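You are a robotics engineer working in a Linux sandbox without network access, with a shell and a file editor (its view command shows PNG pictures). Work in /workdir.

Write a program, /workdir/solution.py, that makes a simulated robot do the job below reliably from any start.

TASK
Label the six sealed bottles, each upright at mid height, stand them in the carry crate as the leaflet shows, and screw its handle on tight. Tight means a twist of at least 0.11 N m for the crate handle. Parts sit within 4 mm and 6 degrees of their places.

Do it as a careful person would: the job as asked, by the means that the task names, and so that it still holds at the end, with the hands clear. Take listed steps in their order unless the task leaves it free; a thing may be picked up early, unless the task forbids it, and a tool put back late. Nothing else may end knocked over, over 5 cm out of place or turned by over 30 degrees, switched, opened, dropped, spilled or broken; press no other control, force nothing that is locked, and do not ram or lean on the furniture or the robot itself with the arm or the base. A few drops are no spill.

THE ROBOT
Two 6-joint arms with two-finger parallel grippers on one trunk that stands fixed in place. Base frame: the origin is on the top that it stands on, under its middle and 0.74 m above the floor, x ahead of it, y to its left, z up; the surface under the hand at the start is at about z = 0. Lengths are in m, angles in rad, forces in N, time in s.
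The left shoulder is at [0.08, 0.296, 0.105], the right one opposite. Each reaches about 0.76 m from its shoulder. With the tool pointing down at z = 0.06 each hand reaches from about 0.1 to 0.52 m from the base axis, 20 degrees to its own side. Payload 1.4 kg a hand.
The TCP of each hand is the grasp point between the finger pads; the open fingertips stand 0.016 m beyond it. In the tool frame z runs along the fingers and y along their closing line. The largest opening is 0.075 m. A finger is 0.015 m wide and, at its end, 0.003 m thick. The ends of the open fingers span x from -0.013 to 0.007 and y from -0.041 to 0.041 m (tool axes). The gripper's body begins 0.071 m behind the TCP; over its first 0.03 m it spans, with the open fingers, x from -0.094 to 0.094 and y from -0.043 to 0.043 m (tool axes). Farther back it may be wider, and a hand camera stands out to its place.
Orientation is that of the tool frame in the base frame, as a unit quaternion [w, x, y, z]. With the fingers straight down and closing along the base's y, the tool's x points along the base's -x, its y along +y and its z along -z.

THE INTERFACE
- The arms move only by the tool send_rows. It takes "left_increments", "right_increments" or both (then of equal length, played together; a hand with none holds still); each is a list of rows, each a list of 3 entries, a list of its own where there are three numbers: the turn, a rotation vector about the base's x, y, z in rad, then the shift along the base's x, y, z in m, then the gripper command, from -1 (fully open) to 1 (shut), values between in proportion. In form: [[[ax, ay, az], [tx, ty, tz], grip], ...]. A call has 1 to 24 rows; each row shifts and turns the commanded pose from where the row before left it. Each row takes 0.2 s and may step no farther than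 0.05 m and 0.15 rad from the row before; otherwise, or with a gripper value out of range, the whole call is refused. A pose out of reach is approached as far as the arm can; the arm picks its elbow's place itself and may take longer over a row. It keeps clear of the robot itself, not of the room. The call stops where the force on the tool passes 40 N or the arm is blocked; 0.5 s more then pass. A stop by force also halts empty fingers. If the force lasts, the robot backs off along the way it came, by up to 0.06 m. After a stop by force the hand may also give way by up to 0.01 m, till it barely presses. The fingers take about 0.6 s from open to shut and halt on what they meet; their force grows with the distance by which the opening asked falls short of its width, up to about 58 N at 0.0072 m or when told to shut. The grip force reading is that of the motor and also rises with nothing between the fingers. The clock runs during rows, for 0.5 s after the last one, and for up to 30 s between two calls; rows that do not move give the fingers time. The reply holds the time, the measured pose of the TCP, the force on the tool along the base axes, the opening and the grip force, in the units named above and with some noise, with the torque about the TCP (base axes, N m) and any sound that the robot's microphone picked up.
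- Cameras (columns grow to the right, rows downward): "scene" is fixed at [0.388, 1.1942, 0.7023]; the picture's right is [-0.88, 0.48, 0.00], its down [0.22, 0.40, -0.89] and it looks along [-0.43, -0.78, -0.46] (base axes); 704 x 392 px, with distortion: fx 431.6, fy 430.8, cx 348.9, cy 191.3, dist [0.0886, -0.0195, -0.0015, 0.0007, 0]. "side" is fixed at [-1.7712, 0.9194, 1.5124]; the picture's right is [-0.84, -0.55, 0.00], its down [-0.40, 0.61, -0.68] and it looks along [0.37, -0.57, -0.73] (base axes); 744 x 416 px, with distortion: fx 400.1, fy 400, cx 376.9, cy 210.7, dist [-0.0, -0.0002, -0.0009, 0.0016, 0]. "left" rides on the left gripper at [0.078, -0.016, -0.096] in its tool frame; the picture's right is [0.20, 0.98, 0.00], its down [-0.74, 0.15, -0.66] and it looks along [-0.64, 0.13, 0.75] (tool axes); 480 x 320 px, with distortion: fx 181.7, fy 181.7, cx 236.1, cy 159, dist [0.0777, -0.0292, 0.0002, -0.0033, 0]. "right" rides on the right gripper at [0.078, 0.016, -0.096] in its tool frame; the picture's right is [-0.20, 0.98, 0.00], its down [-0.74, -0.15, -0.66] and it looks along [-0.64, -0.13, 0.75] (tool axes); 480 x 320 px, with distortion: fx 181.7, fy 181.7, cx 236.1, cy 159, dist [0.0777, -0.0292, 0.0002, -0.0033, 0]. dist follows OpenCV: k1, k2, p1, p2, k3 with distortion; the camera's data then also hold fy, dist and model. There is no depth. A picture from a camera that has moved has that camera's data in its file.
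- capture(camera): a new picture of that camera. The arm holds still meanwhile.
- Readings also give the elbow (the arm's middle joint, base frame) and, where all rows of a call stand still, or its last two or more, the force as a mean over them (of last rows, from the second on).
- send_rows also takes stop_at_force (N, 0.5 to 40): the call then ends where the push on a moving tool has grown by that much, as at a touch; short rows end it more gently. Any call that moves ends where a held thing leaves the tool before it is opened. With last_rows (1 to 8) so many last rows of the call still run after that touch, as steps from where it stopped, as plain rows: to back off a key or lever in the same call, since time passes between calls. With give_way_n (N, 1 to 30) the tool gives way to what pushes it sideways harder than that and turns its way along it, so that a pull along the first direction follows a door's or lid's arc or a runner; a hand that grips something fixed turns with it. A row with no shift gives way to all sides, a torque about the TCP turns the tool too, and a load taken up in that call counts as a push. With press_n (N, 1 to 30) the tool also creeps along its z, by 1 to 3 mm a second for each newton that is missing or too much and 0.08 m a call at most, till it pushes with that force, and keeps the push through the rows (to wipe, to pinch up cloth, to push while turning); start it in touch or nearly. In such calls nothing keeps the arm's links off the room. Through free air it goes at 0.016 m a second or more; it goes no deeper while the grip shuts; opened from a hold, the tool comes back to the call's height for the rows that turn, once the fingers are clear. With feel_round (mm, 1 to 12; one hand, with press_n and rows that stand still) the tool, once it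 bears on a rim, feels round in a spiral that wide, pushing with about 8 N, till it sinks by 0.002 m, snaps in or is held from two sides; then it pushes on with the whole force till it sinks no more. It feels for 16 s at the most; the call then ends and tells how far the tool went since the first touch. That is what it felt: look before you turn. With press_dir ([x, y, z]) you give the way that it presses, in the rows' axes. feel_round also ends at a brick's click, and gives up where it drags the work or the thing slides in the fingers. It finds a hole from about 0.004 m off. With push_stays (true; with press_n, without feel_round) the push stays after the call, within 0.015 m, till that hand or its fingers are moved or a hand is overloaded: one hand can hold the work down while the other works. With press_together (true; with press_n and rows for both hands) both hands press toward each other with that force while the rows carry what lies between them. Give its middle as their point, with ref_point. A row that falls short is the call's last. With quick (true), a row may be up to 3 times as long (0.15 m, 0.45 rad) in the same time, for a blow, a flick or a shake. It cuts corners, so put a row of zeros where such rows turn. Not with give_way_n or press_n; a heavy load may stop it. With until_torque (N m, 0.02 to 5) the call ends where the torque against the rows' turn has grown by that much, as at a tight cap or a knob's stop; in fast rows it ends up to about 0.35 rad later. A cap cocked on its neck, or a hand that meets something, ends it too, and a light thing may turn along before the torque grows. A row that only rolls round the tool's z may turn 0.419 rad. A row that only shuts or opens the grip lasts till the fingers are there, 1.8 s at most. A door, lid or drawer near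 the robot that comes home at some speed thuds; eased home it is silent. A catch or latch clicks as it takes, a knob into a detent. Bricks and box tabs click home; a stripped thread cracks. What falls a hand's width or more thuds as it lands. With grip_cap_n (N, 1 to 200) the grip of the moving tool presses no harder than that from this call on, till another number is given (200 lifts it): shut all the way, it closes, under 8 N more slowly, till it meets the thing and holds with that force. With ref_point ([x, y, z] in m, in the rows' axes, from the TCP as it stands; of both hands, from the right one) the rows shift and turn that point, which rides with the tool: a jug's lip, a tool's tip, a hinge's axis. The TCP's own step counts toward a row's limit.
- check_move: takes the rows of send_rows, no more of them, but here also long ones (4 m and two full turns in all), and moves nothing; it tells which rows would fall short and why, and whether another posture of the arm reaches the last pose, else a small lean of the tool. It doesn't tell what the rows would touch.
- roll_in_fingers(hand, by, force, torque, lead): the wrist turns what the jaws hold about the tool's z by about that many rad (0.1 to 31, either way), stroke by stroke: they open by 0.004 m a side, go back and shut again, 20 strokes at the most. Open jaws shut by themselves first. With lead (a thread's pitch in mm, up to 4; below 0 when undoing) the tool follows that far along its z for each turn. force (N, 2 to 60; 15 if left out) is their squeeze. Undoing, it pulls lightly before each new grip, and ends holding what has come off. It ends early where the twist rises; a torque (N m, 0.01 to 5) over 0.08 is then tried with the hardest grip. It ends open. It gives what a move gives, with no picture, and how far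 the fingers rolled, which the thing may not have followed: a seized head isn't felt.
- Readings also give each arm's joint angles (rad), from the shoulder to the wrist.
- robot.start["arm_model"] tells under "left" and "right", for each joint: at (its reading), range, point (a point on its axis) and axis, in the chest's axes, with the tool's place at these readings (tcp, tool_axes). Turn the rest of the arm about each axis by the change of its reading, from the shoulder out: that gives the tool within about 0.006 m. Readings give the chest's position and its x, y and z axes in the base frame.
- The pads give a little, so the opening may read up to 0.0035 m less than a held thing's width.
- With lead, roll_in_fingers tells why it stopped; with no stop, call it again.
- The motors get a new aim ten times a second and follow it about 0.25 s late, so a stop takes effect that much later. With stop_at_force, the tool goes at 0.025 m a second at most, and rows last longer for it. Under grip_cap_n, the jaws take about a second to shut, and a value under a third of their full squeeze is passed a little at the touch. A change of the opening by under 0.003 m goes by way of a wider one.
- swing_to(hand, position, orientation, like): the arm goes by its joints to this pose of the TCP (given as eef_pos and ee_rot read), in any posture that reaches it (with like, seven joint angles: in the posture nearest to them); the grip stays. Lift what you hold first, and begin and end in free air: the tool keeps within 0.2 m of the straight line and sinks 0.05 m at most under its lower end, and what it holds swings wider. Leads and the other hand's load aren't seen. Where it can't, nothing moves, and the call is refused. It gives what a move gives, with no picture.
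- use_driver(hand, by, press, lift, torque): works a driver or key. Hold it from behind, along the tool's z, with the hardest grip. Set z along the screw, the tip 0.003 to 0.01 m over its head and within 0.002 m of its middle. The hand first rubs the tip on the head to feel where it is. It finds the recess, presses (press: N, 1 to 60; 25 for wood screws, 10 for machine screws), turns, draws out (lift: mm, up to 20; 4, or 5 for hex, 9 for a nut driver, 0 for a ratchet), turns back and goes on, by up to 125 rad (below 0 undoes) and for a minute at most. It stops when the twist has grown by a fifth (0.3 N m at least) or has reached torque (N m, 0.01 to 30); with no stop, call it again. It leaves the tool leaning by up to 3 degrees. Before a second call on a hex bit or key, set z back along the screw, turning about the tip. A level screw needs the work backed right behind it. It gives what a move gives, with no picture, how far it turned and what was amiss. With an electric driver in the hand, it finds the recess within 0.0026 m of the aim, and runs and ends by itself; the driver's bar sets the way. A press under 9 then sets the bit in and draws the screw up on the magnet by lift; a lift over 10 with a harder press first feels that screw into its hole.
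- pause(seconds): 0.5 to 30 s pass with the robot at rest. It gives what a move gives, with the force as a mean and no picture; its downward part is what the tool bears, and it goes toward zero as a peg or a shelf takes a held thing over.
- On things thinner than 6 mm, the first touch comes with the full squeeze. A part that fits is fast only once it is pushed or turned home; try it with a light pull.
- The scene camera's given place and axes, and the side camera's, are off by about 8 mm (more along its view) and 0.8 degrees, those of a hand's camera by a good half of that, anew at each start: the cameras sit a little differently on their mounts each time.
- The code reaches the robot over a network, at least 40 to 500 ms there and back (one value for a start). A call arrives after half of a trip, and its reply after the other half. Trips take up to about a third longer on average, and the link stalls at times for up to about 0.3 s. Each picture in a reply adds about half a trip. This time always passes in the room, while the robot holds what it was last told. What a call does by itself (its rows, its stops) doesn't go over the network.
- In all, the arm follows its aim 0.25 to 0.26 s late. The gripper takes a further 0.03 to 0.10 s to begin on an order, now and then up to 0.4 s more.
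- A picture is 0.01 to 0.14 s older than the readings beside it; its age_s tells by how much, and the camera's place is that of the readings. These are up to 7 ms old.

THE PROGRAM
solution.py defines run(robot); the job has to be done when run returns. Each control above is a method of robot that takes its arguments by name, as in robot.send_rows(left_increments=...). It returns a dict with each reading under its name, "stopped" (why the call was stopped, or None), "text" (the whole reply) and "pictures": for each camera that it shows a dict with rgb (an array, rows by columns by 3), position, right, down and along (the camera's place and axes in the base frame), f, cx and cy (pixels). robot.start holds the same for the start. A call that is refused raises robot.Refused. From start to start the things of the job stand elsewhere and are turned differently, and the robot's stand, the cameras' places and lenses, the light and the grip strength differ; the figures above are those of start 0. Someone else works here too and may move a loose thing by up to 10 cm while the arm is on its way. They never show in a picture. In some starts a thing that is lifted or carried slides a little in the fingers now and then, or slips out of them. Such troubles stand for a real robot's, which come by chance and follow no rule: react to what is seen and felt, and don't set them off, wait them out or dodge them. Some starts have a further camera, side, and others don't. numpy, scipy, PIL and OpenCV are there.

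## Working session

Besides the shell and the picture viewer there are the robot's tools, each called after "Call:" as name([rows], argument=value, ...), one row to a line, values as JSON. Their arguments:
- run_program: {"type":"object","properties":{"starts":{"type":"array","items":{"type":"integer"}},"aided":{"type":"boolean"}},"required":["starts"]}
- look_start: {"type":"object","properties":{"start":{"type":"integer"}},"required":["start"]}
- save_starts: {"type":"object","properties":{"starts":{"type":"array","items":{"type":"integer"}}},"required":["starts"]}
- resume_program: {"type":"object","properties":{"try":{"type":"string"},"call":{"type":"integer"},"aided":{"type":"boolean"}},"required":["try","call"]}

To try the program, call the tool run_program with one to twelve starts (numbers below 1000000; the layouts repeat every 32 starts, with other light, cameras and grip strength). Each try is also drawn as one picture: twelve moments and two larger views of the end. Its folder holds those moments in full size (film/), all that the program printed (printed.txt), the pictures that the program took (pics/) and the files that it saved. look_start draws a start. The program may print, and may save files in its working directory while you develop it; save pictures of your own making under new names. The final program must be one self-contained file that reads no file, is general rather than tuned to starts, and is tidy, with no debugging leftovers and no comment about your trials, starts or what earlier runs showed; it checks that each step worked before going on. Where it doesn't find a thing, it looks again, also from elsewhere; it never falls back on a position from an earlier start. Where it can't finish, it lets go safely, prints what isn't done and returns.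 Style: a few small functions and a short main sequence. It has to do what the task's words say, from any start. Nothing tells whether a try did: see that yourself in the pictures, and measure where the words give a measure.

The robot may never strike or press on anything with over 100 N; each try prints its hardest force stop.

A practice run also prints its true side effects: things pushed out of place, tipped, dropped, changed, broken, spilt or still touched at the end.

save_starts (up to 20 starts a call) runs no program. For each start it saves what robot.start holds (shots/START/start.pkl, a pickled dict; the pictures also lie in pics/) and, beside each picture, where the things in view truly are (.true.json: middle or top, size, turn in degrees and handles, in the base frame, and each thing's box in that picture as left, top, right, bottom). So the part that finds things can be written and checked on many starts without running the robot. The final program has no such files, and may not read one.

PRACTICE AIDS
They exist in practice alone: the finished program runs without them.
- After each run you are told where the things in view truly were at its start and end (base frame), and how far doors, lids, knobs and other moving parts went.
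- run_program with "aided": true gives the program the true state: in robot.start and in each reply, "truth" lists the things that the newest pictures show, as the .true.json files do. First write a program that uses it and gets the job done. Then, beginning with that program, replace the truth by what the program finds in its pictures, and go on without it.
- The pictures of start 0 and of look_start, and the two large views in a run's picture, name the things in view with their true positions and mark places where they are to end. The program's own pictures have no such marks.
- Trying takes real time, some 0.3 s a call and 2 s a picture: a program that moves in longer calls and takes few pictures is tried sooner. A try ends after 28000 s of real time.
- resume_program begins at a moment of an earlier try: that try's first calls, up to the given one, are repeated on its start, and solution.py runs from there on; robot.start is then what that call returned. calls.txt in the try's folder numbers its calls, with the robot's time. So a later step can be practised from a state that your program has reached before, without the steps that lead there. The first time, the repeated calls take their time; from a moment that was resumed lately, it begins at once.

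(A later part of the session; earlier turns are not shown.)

```bash
cd /workdir; cat src/f_survey.py src/m_main.py src/j_steps.py
```

```text
# ------------------------------------------------------------------ survey

OUTLOOKS = ([(a, 0.17, 32, 70) for a in (-65, -40, -10, 20, 50, 80)]
            + [(a, 0.17, 32, 0) for a in (75, 50, 25, -5, -35, -60)]
            + [(a, 0.17, 32, -70) for a in (-65, -35, -5, 25, 50)] + [(a, 0.27, 24, -95) for a in (-30, -60)])

# For each shape: the least share of its edges that must be found, its hue and the least share of that.
LOOKS = {CRADLE: (0.22, "wood", 0.4), CRATE: (0.35, "white", 0), HANDLE: (0.12, "red", 0.25), RACK: (0.15, "dark", 0.08)}


class Table:
    """What the robot knows of the things on the table. A labelled bottle's x axis goes through its label."""

    def __init__(self):
        self.crate = self.rack = self.cradle = self.handle = self.stand = self.bare = self.bench = self.emblem = None
        self.bottles, self.slots, self.strays, self.hints = [], list(SLOTS), [], []
        self.shoved = self.stalls = 0
        self.unpressed = self.mounted = False

    @property
    def tight(self):
        """Two strokes in a row on the handle have stalled."""
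        return self.stalls >= 2

    @property
    def lost(self):
        """How many labels are not accounted for."""
        return max(0, 6 - sum(b.labelled for b in self.bottles) - len(self.slots) - len(self.strays) - self.unpressed)

    def things(self, *without):
        things = [t for t in [self.crate, self.rack, self.cradle, self.handle, self.stand] + self.bottles + self.strays
                  if t is not None and t not in without]
        return things + [Thing(LABEL, self.rack.pose @ slot) for slot in self.slots if self.rack in things]

    def cell_of(self, bottle):
        misses = [np.linalg.norm((self.crate.pose @ cell)[:2, 3] - bottle.middle[:2]) for cell in CELLS]
        return int(np.argmin(misses)) if bottle.upright and min(misses) < 0.025 else None

    def loose(self):
        return [b for b in self.bottles if self.cell_of(b) is None]

    def crated(self):
        """The bottles in the crate, each with its cell."""
        return {b: CELLS[self.cell_of(b)] for b in self.bottles if self.cell_of(b) is not None}

    def bare_round(self, points):
        """How far the table's top reaches round points without an end or a leaflet."""
        return sample(self.bare, (points[..., :2] - GRID[0, 0]) / CELL)

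    def cradled(self, bottle):
        return not bottle.upright and np.linalg.norm((bottle.middle - self.cradle.point(0.02))[:2]) < 0.035


def park_right_arm(robot):
    arm = Arm(robot, "right")
    arm.rise(0.24)
    arm.follow([arm.joints(shift(0, -2 * BASE[1]) @ tool_pose(polar(-30 * DEG, 0.22, 0.32), -30 * DEG, 42 * DEG))])


def look_round(arm, things, skew):
    """Pictures of the whole table from above the bottles."""
    views = []
    for angle, radius, pitch, roll in OUTLOOKS:
        angle = (angle + skew) * DEG
        arm.travel(arm.eased(tool_pose(polar(angle, radius, 0.24), angle, pitch * DEG, roll * DEG)), things)
        if not views:
            arm.open(OPEN)
        views.append(arm.look())
    return views


def past_foot(view, poses, steps):
    """For poses of the handle, points some mm from its foot, on the side where its shaft ends in a picture."""
    feet, axes = poses[..., None, :3, 3], poses[..., None, :3, 2]
    return feet + MM * np.array(steps)[:, None] * unit(np.cross(axes, np.cross(view.eye - feet, axes)))


def best_pose(views, thing, parts, poses, odds, others, pardon=0.0):
    """The number of the pose that some pictures support best; the colours of a bottle or a handle count as well."""
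    support = sum(edge_support(view, parts, poses, others, pardon) for view in views) / len(views)
    if thing.shape is BOTTLE:
        support += 0.15 * (1 + bottle_evidence(views, [view.clear for view in views], thing.colour, poses))
    if thing.shape is HANDLE:
        at = views[0].project(past_foot(views[0], poses, (0, 4, 9, 12)))
        support += 0.04 * (sample(views[0].clear, at) * sample(views[0].hues["red"], at)) @ [0.3, 0.3, -1, -1]
    return np.argmax(support * odds)


def true_lie(view, pose):
    """Correct a lying bottle's pose by the top edge of its filling.

    That edge shows the place along the axis best. In the cradle it lies well short if the bottom has sunk off its rest.
    """
    eye = apply(inv(pose), view.eye)
    spins, heights = np.meshgrid(heading(eye) + np.arange(-35, 36, 5) * DEG, FILLED + np.arange(-12, 12.1, 0.25) * MM)
    points = apply(pose, np.dstack([0.0235 * np.cos(spins), 0.0235 * np.sin(spins), heights]))
    blue = np.log(sample(view.smooth, view.project(points))[..., 2] + 10)
    rise = np.median(blue[6:] - blue[:-6], 1)
    error = heights[3 + rise.argmax(), 0] - FILLED if rise.max() > 0.25 and 0.035 < eye[2] < FILLED else 0.0
    slant = -error / MM * 1.2 * DEG * (error < -0.0025 and pose[2, 3] > 0.035)
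    cap_up = twist(np.r_[0, 0, 0, slant * np.cross(pose[:3, 2], [0, 0, 1])])
    return about(apply(pose, BOTTLE.middle), cap_up) @ pose @ shift(z=error)


def fit_thing(views, thing, others, parts=None):
    """The small move that brings a thing onto its images, and the share of its edges that are there.

    One close view takes the thing's distance from its height; two give both.
    """
    parts, start = parts or [(thing.shape, np.eye(4))], np.zeros(6)
    if len(views) <= 2:
        moves = lattice((-20, 20, 2), (-20, 20, 2), (-12, 12, 3))
        poses = np.tile(thing.pose, (len(moves), 1, 1))
        poses[:, :3, 3] += moves * MM
        start[:3] = MM * moves[best_pose(views, thing, parts, poses, 1 - ((moves / [63, 63, 35]) ** 2).sum(1), others)]
    spin = 1e-5 if thing.shape is BOTTLE and thing.upright else 0.08
    pose, hits = fit_edges(views, parts, lambda x: about(thing.middle, twist(x)) @ thing.pose, start,
                           [0.01, 0.01, 0.005 if len(views) == 2 else 0.0015, 0.008, 0.008, spin], (4, 3, 2, 2, 1.5, 1.5), others)
    if thing.shape is BOTTLE and not thing.upright and len(views) == 1:
        pose = true_lie(views[0], pose)
    return pose @ inv(thing.pose), hits


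def level_part(move, point):
    """The part of a move that keeps a thing flat on the table."""
    return about(point, on_table(*(apply(move, point) - point)[:2], heading(move[:3, 0])))


def find_thing(top, shape, guesses, before, others, contents=(), height=0.0):
    """Fit a shape at each guessed pose; the best one counts. What was seen from close by is sought near its place."""
    known = before is not None and before.confirmed
    poses = [pose @ shift(z=height) for pose in guesses(top, before.place if known else None)]
    if before is not None and shape is CRATE:
        poses = [pose if pose[:3, 0] @ before.pose[:3, 0] > 0 else pose @ turn(2, np.pi) for pose in poses]
    rated = []
    for k, pose in enumerate([before.pose] + poses if known else poses):
        thing = Thing(shape, pose)
        move, hits = fit_thing(top.views, thing, others, [(shape, np.eye(4)), *contents])
        thing.pose, thing.confirmed = level_part(move, thing.middle) @ pose, known
        rated.append((hits * (1.2 if k == 0 else 1), thing))
    return max(rated, key=lambda pair: pair[0])[1]


def find_label(views, bottle, others, move=np.eye(4)):
    """Turn a bottle's x axis to its label. Gives the label's height on it, or None if none is in view."""
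    spins, heights = np.meshgrid(np.arange(0, 360, 2) * DEG, np.arange(25, 126) * MM)
    outward = np.c_[np.cos(spins).ravel(), np.sin(spins).ravel(), np.zeros(spins.size)]
    points = apply(move @ bottle.pose, 0.0252 * outward + np.outer(heights, [0, 0, 1]))
    outward, total, count = outward @ (move @ bottle.pose)[:3, :3].T, 0.0, 0.3
    for view in views:
        _, saturation, value = cv2.cvtColor(sample(view.smooth, view.project(points))[None], cv2.COLOR_RGB2HSV)[0].T
        seen = view.shows(points, others) * np.clip(5 * (unit(view.eye - points) * outward).sum(1) - 1, 0, 1)
        total, count = total + seen * np.clip(np.minimum((0.2 - saturation) / 0.08, (value - 50) / 30), -1, 1), count + seen
    unrolled = np.tile((total / count).reshape(spins.shape).astype(np.float32), 3)
    paper, margin = (cv2.blur(unrolled, size)[:, 180:360] for size in ((49, 41), (59, 51)))
    score = (paper - 0.75 * margin) * (abs(heights - LABEL_HEIGHT) < 0.02)
    best = np.clip(score - 0.96 * score.max(), 0, None)
    if score.max() < 0.25:
        return None
    bottle.pose, bottle.spin_known = bottle.pose @ turn(2, np.angle((best * np.exp(1j * spins)).sum())), True
    return (best * heights).sum() / best.sum()


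def find_bar(views, handle):
    """Turn a standing handle to where its bar is reddest."""
    bar = patch((-26, 26), (-4, 4)) + [0, 0, BAR]
    handle.pose = max((handle.pose @ turn(2, yaw) for yaw in HALF_TURN),
                      key=lambda pose: sum(share(view, "red", apply(pose, bar)) for view in views))


def recognise(bottles, before):
    """Carry over what was known of the bottles to those seen now, nearest pairs first."""
    pairs = sorted(((np.linalg.norm(new.middle - old.middle), i, j) for i, new in enumerate(bottles)
                    for j, old in enumerate(before) if new.colour == old.colour))
    while pairs:
        distance, i, j = pairs[0]
        new, old = bottles[i], before[j]
        new.labelled = old.labelled
        if old.spin_known and distance < 0.015 and new.pose[:3, 2] @ old.pose[:3, 2] > 0.9:
            new.pose, new.spin_known = shift(*(new.middle - old.middle)[:2]) @ old.pose, True
        pairs = [p for p in pairs if p[1] != i and p[2] != j]


def find_free_labels(top, table):
    """The labels not yet stuck are on the rack, or have fallen: on the bottle in the cradle, back on the rack, or lower."""
    paper = top.hue("white", 0.045, (-8, 8), (-8, 8))
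    table.slots = [slot for slot in table.slots if at_place(paper, table.rack.pose @ slot) > 0.62 or table.emblem is None]
    table.strays, table.hints, table.unpressed = [], [], False
    table.unpressed = table.lost > 0 and any(
        table.cradled(b) and not b.labelled and find_label(top.views, b, table.things(b)) for b in table.bottles)
    paper = top.hue("white", 0.043, (-12, 12), (-16, 16), heading(table.rack.pose[:3, 0]))
    for slot in sorted(RAIL_PLACES, key=lambda slot: -at_place(paper, table.rack.pose @ slot)):
        if table.lost and at_place(paper, table.rack.pose @ slot) > 0.78 and all(abs(slot - s).max() > 0.04 for s in table.slots):
            table.slots.append(slot)
    if table.lost or table.unpressed:
        table.hints = stray_guesses(Overhead(top.views, table.things()), (table.rack.place + table.cradle.place) / 2)


def find_all(views, table):
    """Find everything in the views. Bottles that were in the crate stay there, wherever it is."""
    top, cells = Overhead(views), table.crated()
    table.crate = find_thing(top, CRATE, crate_guesses, table.crate, [], [(BOTTLE, cell) for cell in cells.values()])
    for bottle, cell in cells.items():
        bottle.pose = table.crate.pose @ cell
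    likely = [b.pose for b in table.bottles if b not in cells] + ([lying_in(table.cradle).pose] if table.cradle else [])
    loose = find_bottles(top, list(cells), likely)
    if len(loose) + len(cells) < 6:
        raise Setback("a bottle is out of sight")
    recognise(loose, [b for b in table.bottles if b not in cells])
    table.bottles = bottles = loose + list(cells)
    table.cradle = find_thing(top, CRADLE, cradle_guesses, table.cradle, bottles)
    table.rack = find_thing(top, RACK, rack_guesses, table.rack, bottles)
    if table.rack.pose[0, 0] > 0:
        table.rack.pose = table.rack.pose @ turn(2, np.pi)
    if table.mounted:
        table.handle = Thing(HANDLE, shift(*table.crate.place[:2], table.handle.place[2]))
        find_bar(views, table.handle)
    else:
        table.handle = find_thing(top, HANDLE, handle_guesses, table.handle, bottles, height=0.01)
        table.stand = Thing(STAND, on_table(*table.handle.place[:2]))
    for bottle in loose:
        if not bottle.upright:
            bottle.pose[2, 3] = 0.043 if table.cradled(bottle) else 0.025
        move, _ = fit_thing(views, bottle, table.things(bottle))
        bottle.pose = level_part(move, bottle.middle) @ bottle.pose
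        if bottle.labelled:
            find_label(views, bottle, table.things(bottle))
    find_free_labels(top, table)
    bare = top.level(0.0)["table"] > 0.2
    for bottle in bottles:
        bare |= bottle.distance(np.dstack([GRID, np.full(bare.shape, 0.025)])) < 0.02
    table.bare = cv2.distanceTransform(cv2.medianBlur(bare.astype(np.uint8), 5), cv2.DIST_L2, 5) * CELL


def survey(arm, table, skew):
    """Look at the whole table and find everything anew."""
    views = look_round(arm, table.things(), skew)
    arm.gain = white_balance(views)
    arm.offsets, arm.mount = calibrate(views)
    arm.base = base_error(arm.offsets)
    find_all(views, table)


def in_hand(arm, view):
    """What the hand holds, in the base frame."""
    return [] if arm.load is None else [Thing(arm.load.shape, view.tool @ arm.load.pose)]


def is_there(view, thing, pose, hits, others):
    """Whether the share of edges found, and the colours at a pose, are those of a thing."""
    core = apply(pose, thing.shape.bulk[0].core())
    if thing.shape is BOTTLE:
        mask = unhidden(view, [o for o in others if o.shape is BOTTLE and o.hides(core, view.eye).any()])
        return hits > 0.2 and bottle_evidence([view], [mask], thing.colour, pose[None])[0] > 0
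    least_hits, hue, least_share = LOOKS[thing.shape]
    return hits > least_hits and share(view, hue, core, others) >= least_share and share(view, "table", core, others) < 0.2


def locate(arm, view, thing, others, parts=None, more=()):
    """Find a thing near its place in a close picture, or more. Gives the move that brings planned poses along."""
    others = others + in_hand(arm, view)
    move, hits = fit_thing([view, *more], thing, others, parts)
    if not is_there(view, thing, move @ thing.pose, hits, others):
        raise Setback("a thing is not where it was")
    thing.pose, thing.confirmed = level_part(move, thing.middle) @ thing.pose, True
    return move


def check_load(arm, view, swing=15):
    """Measure how the held thing sits in the fingers; it may have slid, or swung by some degrees about their closing line.

    Gives the move, in tool axes, that makes up for it.
    """
    load, before = arm.load, arm.load.pose
    shape, start, spans = load.shape, np.zeros(6), (8, 5, 3, 2, 1.5)
    if shape is BOTTLE:
        facing_eye = turn(2, heading(apply(inv(view.tool @ before), view.eye)))
        shape = Shape(shape.solids, shape.bulk, [carried(facing_eye, CLOSE_EDGES)], shape.soft)
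    parts = [(shape, np.eye(4))]
    if shape is not LABEL:
        slips = lattice((-12, 14, 2), (-6, 24, 2), (-swing, swing, 1.5))
        moves = np.insert(slips, [1, 2, 3], 0, 1) * [MM, 0, MM, 0, DEG, 0]
        poses = view.tool @ np.array([twist(move) for move in moves]) @ before
        odds = 1 - ((slips / [40, 70, 2.7 * swing]) ** 2).sum(1)
        start = moves[best_pose([view], load.thing, parts, poses, odds, [], 0.8 * (load.shape is BOTTLE))]
        spans = spans[2:]
    pose, _ = fit_edges([view], parts, lambda x: view.tool @ twist(start + x) @ before, np.zeros(6),
                        [0.002, 0.0005, 0.0015, 0.008, 0.04, 1e-5], spans)
    load.pose = inv(view.tool) @ pose
    return before @ inv(load.pose)
# -------------------------------------------------------------------- main

def put_back(arm, table):
    """Return what the hand holds to where it was taken from."""
    load = arm.load
    if load.shape is HANDLE and abs(grip_pitch(load.first) - grip_pitch(load.pose)) > 7 * DEG:
        pivot_handle(arm, table, grip_pitch(load.first))
    view = go_to(arm, table, load.way[-1], None, load.thing)
    (check_handle if load.shape is HANDLE else check_load)(arm, view, 15)
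    *down, home = (arm.eased(T @ load.first @ inv(load.pose)) for T in load.way[::-1])
    arm.glide(*down, step=0.008)
    if load.shape is not HANDLE:
        arm.settle(down[-1])
        arm.glide(shift(z=-0.002) @ home, step=0.004)
    elif not peck(arm, shift(z=0.004) @ down[-1], PECKS[:19], np.inf):
        raise Setback("the handle does not go back into its stand")
    arm.open(load.gap)


def back_off(arm):
    clear = arm.eased(shift(z=0.045) @ arm.target)
    if arm.reaches(clear):
        arm.glide(clear, step=0.008)


def let_go(arm, table):
    """After a setback: set down what the hand still holds, open it and draw it back."""
    load = arm.load
    arm.play([arm.aim] * 4)
    if load is not None and abs(arm.gap - load.width) < 0.005:
        back_off(arm)
        if load.shape is BOTTLE and not load.thing.upright and load.width < 0.04:
            stand_down(arm, table, load.thing)
        else:
            put_back(arm, table)
    else:
        arm.open(min(arm.gap + 0.012, OPEN))
    back_off(arm)


def attempt(action, *arguments):
    """Tells whether an action went through."""
    try:
        action(*arguments)
        return True
    except Setback as trouble:
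        print(f"setback: {trouble}")
        return False


def work(arm, table, skew, budget):
    survey(arm, table, skew)
    for _ in budget:
        if not (labelling_step(arm, table) or crating_step(arm, table) or handle_step(arm, table)):
            return


def report(table):
    missing = {"bottles to label": 6 - sum(b.labelled for b in table.bottles), "bottles to crate": 6 - len(table.crated()),
               "handle to screw tight": int(not table.tight)}
    print("not done: " + ", ".join(f"{n} {what}" for what, n in missing.items() if n) if any(missing.values()) else "done")


def run(robot):
    park_right_arm(robot)
    arm, table = Arm(robot, "left"), Table()
    arm.rise(0.24)
    budget = iter(range(160))
    for skew in (0, 6, -6, 3, -3, 9, -9, 0, 6, -6, 3, -3):
        if attempt(work, arm, table, skew, budget):
            break
        if not attempt(let_go, arm, table):
            attempt(let_go, arm, table)
    attempt(arm.travel, fk(HIGHWAY + [-60 * DEG, 0, 0, 0, 0, 0]), table.things())
    report(table)
# --------------------------------------------------------------- labelling

def laying_grips(arm, cradle, shove):
    """The pitches of a cap grip from which a bottle can be laid in the cradle, each with some ways to do so."""
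    loads = {pitch: as_load(Thing(BOTTLE, np.eye(4)), tool_pose([0, 0, CAP_HEIGHT], 0, pitch * DEG))
             for pitch in (30, 37, 44, 23)}
    lays = {pitch: list(islice((p for p in lay_plans(arm, cradle, load, shove) if room_for(arm, p.legs, []) > 0), 12))
            for pitch, load in loads.items()}
    return {pitch: plans for pitch, plans in lays.items() if plans}


def bench_legs(arm, table, grips):
    """What the hand sweeps over the cradle and the rack while it labels a bottle."""
    lying, bare = lying_in(table.cradle), table.things(table.cradle, table.rack, *table.bottles)
    plans = [choose(arm, plans, bare, -1) for plans in (sum(grips.values(), []), raise_plans(arm, lying), press_plans(lying))]
    plans += [choose(arm, (p for p in rack_plans(arm, table, lying) if p.slot is slot), bare) for slot in table.slots]
    return [leg for plan in plans if plan for leg in plan.legs]


def cradle_next(arm, table, bare, grips, bench):
    """Lay one of the bare bottles in the cradle; those that lie, or stand in the way, go first."""
    first = in_way(arm, bench, bare)
    bare = sorted(bare, key=lambda b: (b.upright, (first + [b]).index(b), reach(b.middle)))
    for bottle in bare:
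        if not bottle.upright and (move_bottle(arm, table, [bottle], bench) or clear_round(arm, table, bottle, bench)):
            return
        pick = bottle.upright and choose(arm, pick_plans(arm, bottle, grips), table.things(bottle))
        if pick:
            lay = plan_with_room(arm, table, grips[pick.pitch], [bottle, table.cradle], bench)
            if lay:
                pick_up(arm, table, pick)
                lay_in_cradle(arm, table, bottle, lay)
            return
    if not move_bottle(arm, table, bare, bench) and not any(clear_round(arm, table, b, bench) for b in bare):
        raise Setback("no bare bottle can be got at")


def empty_cradle(arm, table, bottle, bench):
    """Stand the bottle from the cradle on the table. Tells whether it came to that."""
    plan = plan_with_room(arm, table, raise_plans(arm, bottle), [bottle, table.cradle], bench)
    if plan:
        raise_up(arm, table, plan)
        stand_down(arm, table, bottle, bench)
    return plan is not None


def label_cradled(arm, table, bottle, bench):
    """Take the bottle in the cradle one step further: set a label on it, press that down, or stand the bottle up."""
    without = [bottle, table.cradle]
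    if bottle.labelled:
        empty_cradle(arm, table, bottle, bench)
    elif table.unpressed:
        plan = plan_with_room(arm, table, press_plans(bottle), without, bench)
        if plan:
            press_label(arm, table, bottle, plan)
    elif stray_step(arm, table, bottle, bench):
        pass
    elif table.slots:
        plan = plan_with_room(arm, table, rack_plans(arm, table, bottle), without + [table.rack], bench)
        if plan:
            take_label(arm, table, plan)
            set_label(arm, table, bottle, plan.drop)
    elif empty_cradle(arm, table, bottle, bench) and not table.strays:
        raise Setback("a label is lost")


def label_at_hand(arm, table):
    """Whether there will be a label to take once a bottle lies in the cradle."""
    lying = lying_in(table.cradle)
    return table.slots or any(label.upright and onward_pick(arm, label, lying, table.things(label, *table.loose()) + [lying])
                              for label in table.strays)


def labelling_step(arm, table):
    """Do the next piece of the labelling. Tells whether there was one."""
    bottle = next((b for b in table.bottles if table.cradled(b)), None)
    bare = [b for b in table.bottles if not b.labelled]
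    if bottle is None and not bare:
        return False
    if bottle is None or table.bench is None:
        grips = laying_grips(arm, table.cradle, shove_needed(arm, table))
        table.bench = bench_legs(arm, table, grips)
    bench = table.bench if bare else []
    if bottle:
        label_cradled(arm, table, bottle, bench)
    elif not stray_step(arm, table, None, bench):
        if not label_at_hand(arm, table):
            raise Setback("no label can be got at")
        cradle_next(arm, table, bare, grips, bench)
    return True
```

```bash
cd /workdir; cat src/g_bottles.py src/h_labels.py
```

```text
# ----------------------------------------------------------------- bottles

WIDE, BODY_GAP, LOOSE, CAP_GAP = 0.066, 0.0485, 0.046, 0.032
FIRM, LIGHT = 60, 10
HANG = 11 * DEG
LEVEL_PITCHES = np.array([5, -5, 15, -12, 25]) * DEG
ASIDE = np.array([0, 20, -20, 40, -40, 60, -60, 80, -80, 100, -100]) * DEG


def as_load(thing, grip, pose=None):
    """A thing as the tool will hold it: its pose in tool axes."""
    return Plan(thing=thing, shape=thing.shape, pose=inv(grip) @ (thing.pose if pose is None else pose))


def pick_plan(arm, bottle, grip, pitch=None):
    """The way to a standing bottle's cap and up with it; backward, it sets a bottle down."""
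    ready, lifted, load = arm.eased(grip @ shift(z=-0.045)), arm.eased(shift(z=0.02) @ grip), as_load(bottle, grip)
    return Plan(act=pick_up, bottle=bottle, ready=ready, grip=grip, lifted=lifted, load=load, pitch=pitch,
                legs=[([ready, grip], WIDE, None), ([lifted], CAP_GAP, load)])


def pick_plans(arm, bottle, pitches, turns=ASIDE):
    cap = bottle.point(z=CAP_HEIGHT)
    return (pick_plan(arm, bottle, tool_pose(cap, bearing(cap) + aside, pitch * DEG), pitch)
            for pitch in pitches for aside in turns)


def go_to(arm, table, pose, gap=None, *without):
    """Travel to a pose and take a picture there. The fingers take their opening on the way."""
    if gap is not None:
        arm.jaws, arm.gap = 1 - 2 * gap / OPEN, max(gap, arm.gap)
    arm.travel(pose, table.things(*without))
    return arm.look()


def pick_up(arm, table, plan):
    bottle = plan.bottle
    view = go_to(arm, table, plan.ready, WIDE)
    move = locate(arm, view, bottle, table.things(bottle))
    arm.settle(move @ plan.grip)
    arm.take(plan.load, CAP_GAP, FIRM, [arm.eased(move @ plan.lifted)])


def raise_plan(arm, bottle, way, first, last):
    """Lift a lying bottle by its cap, so that it swings down between the fingers.

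    The hand faces the way the cap points (1) or against it (-1); its pitch goes from first to last.
    In the second case it grips higher, or the bottle's shoulder would catch on the fingertips.
    """
    yaw, height = heading(bottle.pose[:3, 2]), CAP_HEIGHT + 0.003 * (way < 0)
    cap, facing_yaw = bottle.point(z=height), yaw if way > 0 else yaw + np.pi
    grip = tool_pose(cap + [0, 0, 0.001], facing_yaw, first)
    arc = (apply(shift(*bottle.place) @ turn(2, yaw) @ turn(1, angle * DEG), [0, 0, height]) for angle in (78, 66, 54, 42, 38, 38))
    path = [arm.eased(tool_pose(point + [0, 0, up], facing_yaw, pitch))
            for point, up, pitch in zip(arc, (0.005,) * 4 + (0.02, 0.04), np.linspace(first, last, 6))]
    hanging = about(cap, turn(2, yaw) @ turn(1, HANG - np.pi / 2) @ turn(2, -yaw)) @ bottle.pose
    load = as_load(bottle, tool_pose(cap, facing_yaw, last), hanging)
    ready = arm.eased(shift(z=0.055) @ grip)
    return Plan(act=raise_up, bottle=bottle, ready=ready, grip=grip, path=path, load=load,
                legs=[([ready, grip], LOOSE + 0.008, None), (path, CAP_GAP, None), (path[-1:], CAP_GAP, load)])


def raise_plans(arm, bottle, ways=SIGNS):
    pitches = {1: [(10, 5), (10, 10), (0, 5), (20, 15), (0, -2), (25, 25), (-10, -5)], -1: [(22, 26), (32, 32), (15, 20)]}
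    return (raise_plan(arm, bottle, way, first * DEG, last * DEG) for way in ways for first, last in pitches[way])


def raise_up(arm, table, plan):
    bottle = plan.bottle
    view = go_to(arm, table, plan.ready, LOOSE + 0.008)
    move = locate(arm, view, bottle, table.things(bottle, table.cradle))
    arm.settle(move @ plan.grip)
    arm.take(plan.load, CAP_GAP, LIGHT, [arm.eased(level_part(move, bottle.middle) @ T) for T in plan.path], 0.01)
    arm.squeeze(FIRM)
    check_load(arm, arm.look(), 33)


def lying_in(cradle):
    return Thing(BOTTLE, cradle.pose @ shift(-0.063, 0, 0.043) @ turn(1, np.pi / 2))


def body_grip(bottle, way, pitch, height=0.062):
    return tool_pose(bottle.point(z=height) + [0, 0, 0.002], heading(way * bottle.pose[:3, 2]), pitch)


def carry_plan(arm, bottle, goal, way, pitch):
    """Take a lying bottle round its body and lay it down level, where the goal lies."""
    grip, place = body_grip(bottle, way, pitch), body_grip(goal, way, pitch, 0.066)
    ready, hover, load = arm.eased(shift(z=0.06) @ grip), arm.eased(shift(z=0.05) @ place), as_load(bottle, grip)
    return Plan(act=carry_level, bottle=bottle, goal=goal, ready=ready, grip=grip, hover=hover, place=place, load=load,
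                legs=[([ready, grip], OPEN, None), ([ready, hover], BODY_GAP, load), ([place], 0.064, None)])


def carry_level(arm, table, plan):
    bottle, move = plan.bottle, np.eye(4)
    view = go_to(arm, table, plan.ready, OPEN)
    seen = locate(arm, view, bottle, table.things(bottle))
    arm.settle(seen @ plan.grip)
    arm.take(plan.load, BODY_GAP, 35, [seen @ shift(z=0.012) @ plan.grip, seen @ plan.ready])
    view = go_to(arm, table, plan.hover, None, bottle)
    if table.cradled(plan.goal):
        move = locate(arm, view, table.cradle, table.things(bottle, table.cradle))
    arm.settle(move @ shift(z=0.012) @ plan.place, 0.002)
    arm.glide(move @ shift(z=-0.005) @ plan.place, step=0.004)
    bottle.pose, bottle.spin_known = level_part(move, plan.goal.middle) @ plan.goal.pose, False
    arm.open(0.064)
    arm.glide(move @ plan.hover, step=0.012)


def turning_plans(arm, table, bottle, avoid):
    """Ways to lay a lying bottle on a free spot, turned so that it can be raised from there."""
    spots, others = free_spots(arm, table, [bottle], avoid)[:40], table.things(bottle)
    for way, pitch in product(SIGNS, LEVEL_PITCHES):
        if room_for(arm, carry_plan(arm, bottle, bottle, way, pitch).legs, others) > 0.001:
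            for spot, aside in product(spots, (0, 45, -45, 90, -90)):
                goal = Thing(BOTTLE, lying_at(spot, bearing(spot) + aside * DEG))
                if min(table.bare_round(goal.point(z=z)) for z in (0.02, 0.14)) > 0.04:
                    plan = carry_plan(arm, bottle, goal, way, pitch)
                    plan.legs += [([plan.place], BODY_GAP, plan.load)] + next(raise_plans(arm, goal)).legs
                    yield plan


def free_spots(arm, table, without, avoid=()):
    """Places where a bottle can stand once some things are gone, the roomy ones out of the hand's way first."""
    spots = np.array([polar(angle, radius, 0) for radius in np.arange(0.18, 0.47, 0.02)
                      for angle in np.arange(-80 * DEG, 110 * DEG, 0.02 / radius)])
    room = np.min([np.minimum(t.distance(spots + [0, 0, 0.005]), t.distance(spots + [0, 0, 0.03]))
                   for t in table.things(*without) + [TRUNK, PEDESTAL]], 0) - 0.025
    way = np.ones(len(spots))
    for ball in swept(arm, avoid):
        if ball[2] - ball[3] < 0.17:
            way = np.minimum(way, np.linalg.norm(spots[:, :2] - ball[:2], axis=1) - ball[3] - 0.025)
    radius = np.linalg.norm(spots[:, :2] - BASE, axis=1)
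    cost = (3 * np.maximum(0.04 - room, 0) + 3 * np.maximum(0.04 - way, 0) + np.maximum(abs(radius - 0.25) - 0.04, 0)
            + np.maximum(0.17 - np.linalg.norm(spots - table.crate.place, axis=1), 0) + 0.1 * np.minimum(room, 0.1))
    fits = (room > 0.018) & (way > 0.012) & (table.bare_round(spots) > 0.055)
    return spots[fits][np.argsort(cost[fits])]


def stand_plans(arm, table, bottle, avoid):
    """Ways to stand the held bottle on the table, turned so that it can be taken straight to the crate."""
    upright = inv(arm.load.pose)
    spots = free_spots(arm, table, [bottle], avoid)
    for patient in (True, False):
        for spot in spots[:60] if patient else spots:
            def plan_for(aside):
                stood = Thing(BOTTLE, on_table(*spot[:2], bearing(spot) + aside - facing(upright)), bottle.colour)
                if bottle.spin_known:
                    regrip = wrap(grip_yaw(table, stood) - bearing(spot))
                    return max(abs(aside), abs(regrip)), stood, regrip
                return abs(aside - (ASIDE.max() if bottle.labelled else 0)), stood, 0.0

            for _, stood, regrip in sorted(map(plan_for, ASIDE), key=lambda p: p[0])[:3 if patient else None]:
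                plan = pick_plan(arm, stood, stood.pose @ upright)
                if patient:
                    plan.legs += next(pick_plans(arm, stood, [CRATE_PITCH], [np.clip(regrip, -1.6, 1.6)])).legs
                yield plan


def stand_down(arm, table, bottle, avoid=()):
    """Stand the held bottle on a free spot, out of the way of the legs to avoid."""
    others = table.things(bottle)
    plan = choose(arm, stand_plans(arm, table, bottle, avoid), others)
    if plan is None:
        raise Setback("no room to stand a bottle")
    check_load(arm, go_to(arm, table, plan.lifted, None, bottle))
    grip = arm.eased(plan.bottle.pose @ inv(arm.load.pose), plan.bottle.place, 8 * DEG)
    arm.settle(arm.eased(shift(z=0.008) @ grip), 0.003)
    arm.glide(shift(z=-0.005) @ grip, step=0.004)
    bottle.pose = plan.bottle.pose
    arm.open(WIDE)
    arm.glide(plan.ready, step=0.012)
    view = arm.look()
    move = locate(arm, view, bottle, others)
    if bottle.labelled:
        find_label([view], bottle, others, move @ inv(level_part(move, plan.bottle.middle)))
        if not bottle.spin_known:
            raise Setback("a label is out of sight")


def set_down_if_slid(arm, table, view):
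    """Measure the held bottle. If too little of its cap is left between the fingers, stand it down and tell so."""
    check_load(arm, view)
    slid = inv(arm.load.pose)[2, 3] > CAP_HEIGHT + 0.009
    if slid:
        stand_down(arm, table, arm.load.thing)
    return slid


def fetch_plans(arm, table, bottle, ways=SIGNS):
    """All ways to take a bottle from where it is."""
    if bottle.upright:
        yield from pick_plans(arm, bottle, (20, 30, 40, 48, 55))
        return
    if not any(map(table.cradled, table.bottles)):
        yield from (carry_plan(arm, bottle, lying_in(table.cradle), *grip) for grip in product(SIGNS, LEVEL_PITCHES))
    yield from raise_plans(arm, bottle, ways)


def move_bottle(arm, table, bottles, avoid=()):
    """Put one of some bottles somewhere else. Tells whether one could be got at."""
    for bottle in bottles:
        others = table.things(bottle)
        plan = choose(arm, fetch_plans(arm, table, bottle, [1]), others, 0.001)
        if not (plan or bottle.upright):
            plan = choose(arm, turning_plans(arm, table, bottle, avoid), others) or choose(arm, raise_plans(arm, bottle), others, 0.001)
        if plan:
            plan.act(arm, table, plan)
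            if arm.load:
                stand_down(arm, table, bottle, avoid)
            return True
    return False


def clear_round(arm, table, bottle, avoid=()):
    """Move a bottle that is in the way of the hand that comes for another one. Tells whether it did."""
    loose = [b for b in table.loose() if b is not bottle]
    plan = choose(arm, fetch_plans(arm, table, bottle), table.things(bottle, *loose), -0.008)
    return plan is not None and move_bottle(arm, table, in_way(arm, plan.legs, loose), plan.legs + list(avoid))


def plan_with_room(arm, table, plans, without, avoid=()):
    """Choose a plan. If loose bottles are in the way of all good ones, move one aside instead and give None."""
    loose = [b for b in table.loose() if b not in without]
    fixed, plans = table.things(*without, *loose), list(plans)
    best = choose(arm, plans, fixed, -0.008)
    if best is None:
        raise Setback("a place is out of reach")
    plan = choose(arm, (p for p in plans if not in_way(arm, p.legs, loose, 0.008)), fixed, best.room - 0.004)
    return plan or (None if move_bottle(arm, table, in_way(arm, best.legs, loose), best.legs + list(avoid)) else best)
# ------------------------------------------------------------------ labels

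LABEL_GAP, TIPS_CLEAR = 0.0368, 0.0635
SHOVES, PLAY = (0.005, 0.015, 0.025, 0.035), 0.007


def shoved(cradle, shove):
    """The cradle after a bottle has been pushed back against its end stop."""
    return Thing(CRADLE, cradle.pose @ shift(min(0, PLAY - shove)))


def shove_needed(arm, table):
    """How far to push back with the next bottle, so that the hand has room to come for its cap again."""
    fixed = table.things(table.cradle, *table.loose())

    def room(shove):
        cradle = shoved(table.cradle, shove)
        plan = choose(arm, raise_plans(arm, lying_in(Thing(CRADLE, cradle.pose @ shift(0.003)))), fixed, -1)
        rear = apply(cradle.pose, LOAD_BALLS[CRADLE][:, :3])
        return min(plan.room if plan else -1, *(t.distance(rear).min() for t in fixed))

    return max((shove for shove in SHOVES if table.shoved + shove < 0.038), key=room, default=SHOVES[0])


def lay_plan(arm, cradle, load, shove, lean, sway, last):
    """Rest the held bottle's bottom on the cradle's end stop, then let its cap turn in the fingers as it sinks."""
    pivot, yaw = cradle.point(-0.063, 0, 0.035), heading(cradle.pose[:3, 0])
    first, cap = grip_pitch(load.pose) - lean, apply(load.pose, [0, 0, CAP_HEIGHT])

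    def pose(t):
        stop = cradle.pose @ shift(-0.063 - shove * min(1.5 * t, 1), 0, 0.026 + 0.005 * min(2 * t, 1))
        bottom = stop @ turn(1, lean + t * (np.pi / 2 - lean)) @ shift(0.001 * t - 0.009)
        T = tool_pose(apply(bottom, [0, 0, CAP_HEIGHT]), yaw, first + t * (last - first)) @ shift(*-cap)
        return arm.eased(T, pivot, sway)

    touch, *path = map(pose, np.arange(7) / 6)
    hover, clear = arm.eased(shift(z=0.027) @ touch, most=14 * DEG), shift(z=0.06) @ path[-1]
    pushed = as_load(shoved(cradle, shove), path[-1]) if shove > PLAY else None
    return Plan(shove=shove, angles=(lean, sway, last), hover=hover, touch=touch, path=path, clear=clear,
                legs=[([hover, touch], CAP_GAP, load), (path, CAP_GAP, None), (path[-1:], LOOSE, pushed), ([clear], LOOSE, None)])


def lay_plans(arm, cradle, load, shove):
    return (lay_plan(arm, cradle, load, shove, lean * DEG, sway * DEG, last * DEG)
            for sway, lean, last in product((0, 8, 16, 24), (28, 35, 21, 42), (10, 20, 0)))


def lay_in_cradle(arm, table, bottle, plan):
    view = go_to(arm, table, plan.hover, None, bottle)
    if set_down_if_slid(arm, table, view):
        return
    plan = lay_plan(arm, table.cradle, arm.load, plan.shove, *plan.angles)
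    move = locate(arm, view, table.cradle, table.things(bottle, table.cradle))
    arm.settle(arm.eased(move @ shift(z=0.019) @ plan.touch), 0.002)
    arm.glide(move @ plan.touch, step=0.004)
    arm.squeeze(12)
    arm.glide(*(move @ T for T in plan.path), step=0.008)
    table.cradle.pose = shoved(table.cradle, plan.shove).pose
    table.shoved += max(0, plan.shove - PLAY)
    bottle.pose = lying_in(table.cradle).pose
    arm.open(LOOSE)
    arm.glide(move @ plan.clear)


def label_grip(crown, pitch):
    """The tool's pose for the label whose crown is at a pose; the fingertips hold its two edges."""
    return crown @ tool_pose([0, 0, -0.008], np.pi / 2, pitch) @ shift(z=-0.009)


def crown_of(bottle):
    """Where a label belongs on the bottle in the cradle: at its middle, with the label's top toward the cap."""
    return on_table(*bottle.point(z=LABEL_HEIGHT)[:2], heading(bottle.pose[:3, 2]) - np.pi / 2) @ shift(z=0.0682)


def drop_plan(bottle, load):
    """Let a held label down just over the bottle, after a look from over the bottle's middle."""
    drop = shift(z=0.0105) @ crown_of(bottle) @ inv(load.pose)
    hover = shift(z=0.035) @ drop
    ahead = 0.068 - (inv(bottle.pose) @ hover @ MOUNT)[2, 3]
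    look = shift(*ahead * bottle.pose[:3, 2] + [0, 0, 0.003]) @ hover
    return Plan(look=look, hover=hover, drop=drop, legs=[([look, hover, drop], 0.049, None)])


def rack_plan(arm, table, bottle, slot, pitch):
    label = Thing(LABEL, table.rack.pose @ slot)
    grip = label_grip(label.pose, pitch)
    near, ready, load = arm.eased(shift(z=0.02) @ grip), arm.eased(shift(z=0.045) @ grip), as_load(label, grip)
    drop = drop_plan(bottle, load)
    return Plan(slot=slot, ready=ready, near=near, grip=grip, load=load, drop=drop,
                legs=[([ready, near, grip], 0.049, None)] + drop.legs)


def rack_plans(arm, table, bottle):
    slots = sorted(table.slots, key=lambda slot: reach(apply(table.rack.pose, slot[:3, 3])))
    return (rack_plan(arm, table, bottle, slot, pitch * DEG) for slot in slots for pitch in (5, -3, 13, 21, -10, 29, 37))


def press_plans(bottle):
    for pitch in (5, -3, -10, 13):
        press = shift(z=0.0135) @ label_grip(crown_of(bottle), pitch * DEG)
        over = shift(z=0.035) @ press
        yield Plan(over=over, press=press, legs=[([over], WIDE, None), ([press], 0.015, None)])


def emblems(view, poses):
    """What is printed on a label at each of some poses, less its shading, as unit vectors."""
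    a, y = np.meshgrid(np.linspace(-0.62, 0.62, 24), np.linspace(-0.016, 0.016, 24))
    face = np.dstack([0.0252 * np.sin(a), y, 0.0252 * (np.cos(a) - 1)]).reshape(-1, 3)
    grey = np.log(view.smooth.mean(2) + 10)
    ink = np.clip(grey - cv2.medianBlur(grey, 5) / 2 - cv2.GaussianBlur(grey, (0, 0), 2.5) / 2, -0.1, 0.05)
    seen = sample(ink, view.project(face @ np.swapaxes(poses[:, :3, :3], 1, 2) + poses[:, None, :3, 3]))
    return unit(seen - seen.mean(1, keepdims=True))


def take_label(arm, table, plan):
    view = go_to(arm, table, plan.ready, 0.049)
    parts = [(LABEL, plan.slot), (RACK, np.eye(4))] + [(LABEL, slot) for slot in table.slots if slot is not plan.slot]
    move = locate(arm, view, table.rack, table.things(table.rack), parts)
    if table.emblem is None:
        table.emblem = emblems(view, (move @ plan.load.thing.pose)[None])[0]
    arm.settle(move @ plan.near)
    arm.creep(move @ plan.grip)
    arm.take(plan.load, LABEL_GAP, 5, [move @ plan.near, move @ plan.ready])
    table.slots = [slot for slot in table.slots if slot is not plan.slot]


def set_label(arm, table, bottle, plan):
    view = go_to(arm, table, plan.look)
    slip = check_load(arm, view)
    move = locate(arm, view, bottle, table.things(bottle, table.cradle))
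    tips = apply(plan.drop @ slip, [[-0.007, 0, 0.016], [0.007, 0, 0.016]])
    drop = move @ shift(z=max(0, TIPS_CLEAR - tips[:, 2].min())) @ plan.drop @ slip
    arm.settle(shift(z=0.012) @ drop, 0.0008)
    arm.creep(drop)
    arm.play([arm.q])
    arm.open(arm.gap + 0.008)
    table.unpressed, table.hints = True, []
    arm.glide(move @ plan.hover, step=0.01)


def press_label(arm, table, bottle, plan):
    """Press the label down with the fingertips and check where it sits."""
    others = table.things(bottle, table.cradle)
    move = locate(arm, go_to(arm, table, plan.over, WIDE), bottle, others)
    arm.open(0.015)
    arm.settle(move @ shift(z=0.012) @ plan.press, 0.002)
    arm.glide(move @ shift(z=-0.016) @ plan.press, step=0.004)
    arm.glide(move @ plan.over, step=0.01)
    arm.open(WIDE)
    view, before = arm.look(), bottle.middle
    move = locate(arm, view, bottle, others)
    bottle.labelled = find_label([view], bottle, others, move @ inv(level_part(move, before))) is not None
    table.unpressed = False
    if not (bottle.labelled or table.hints):
        raise Setback("the label is not on the bottle")
```

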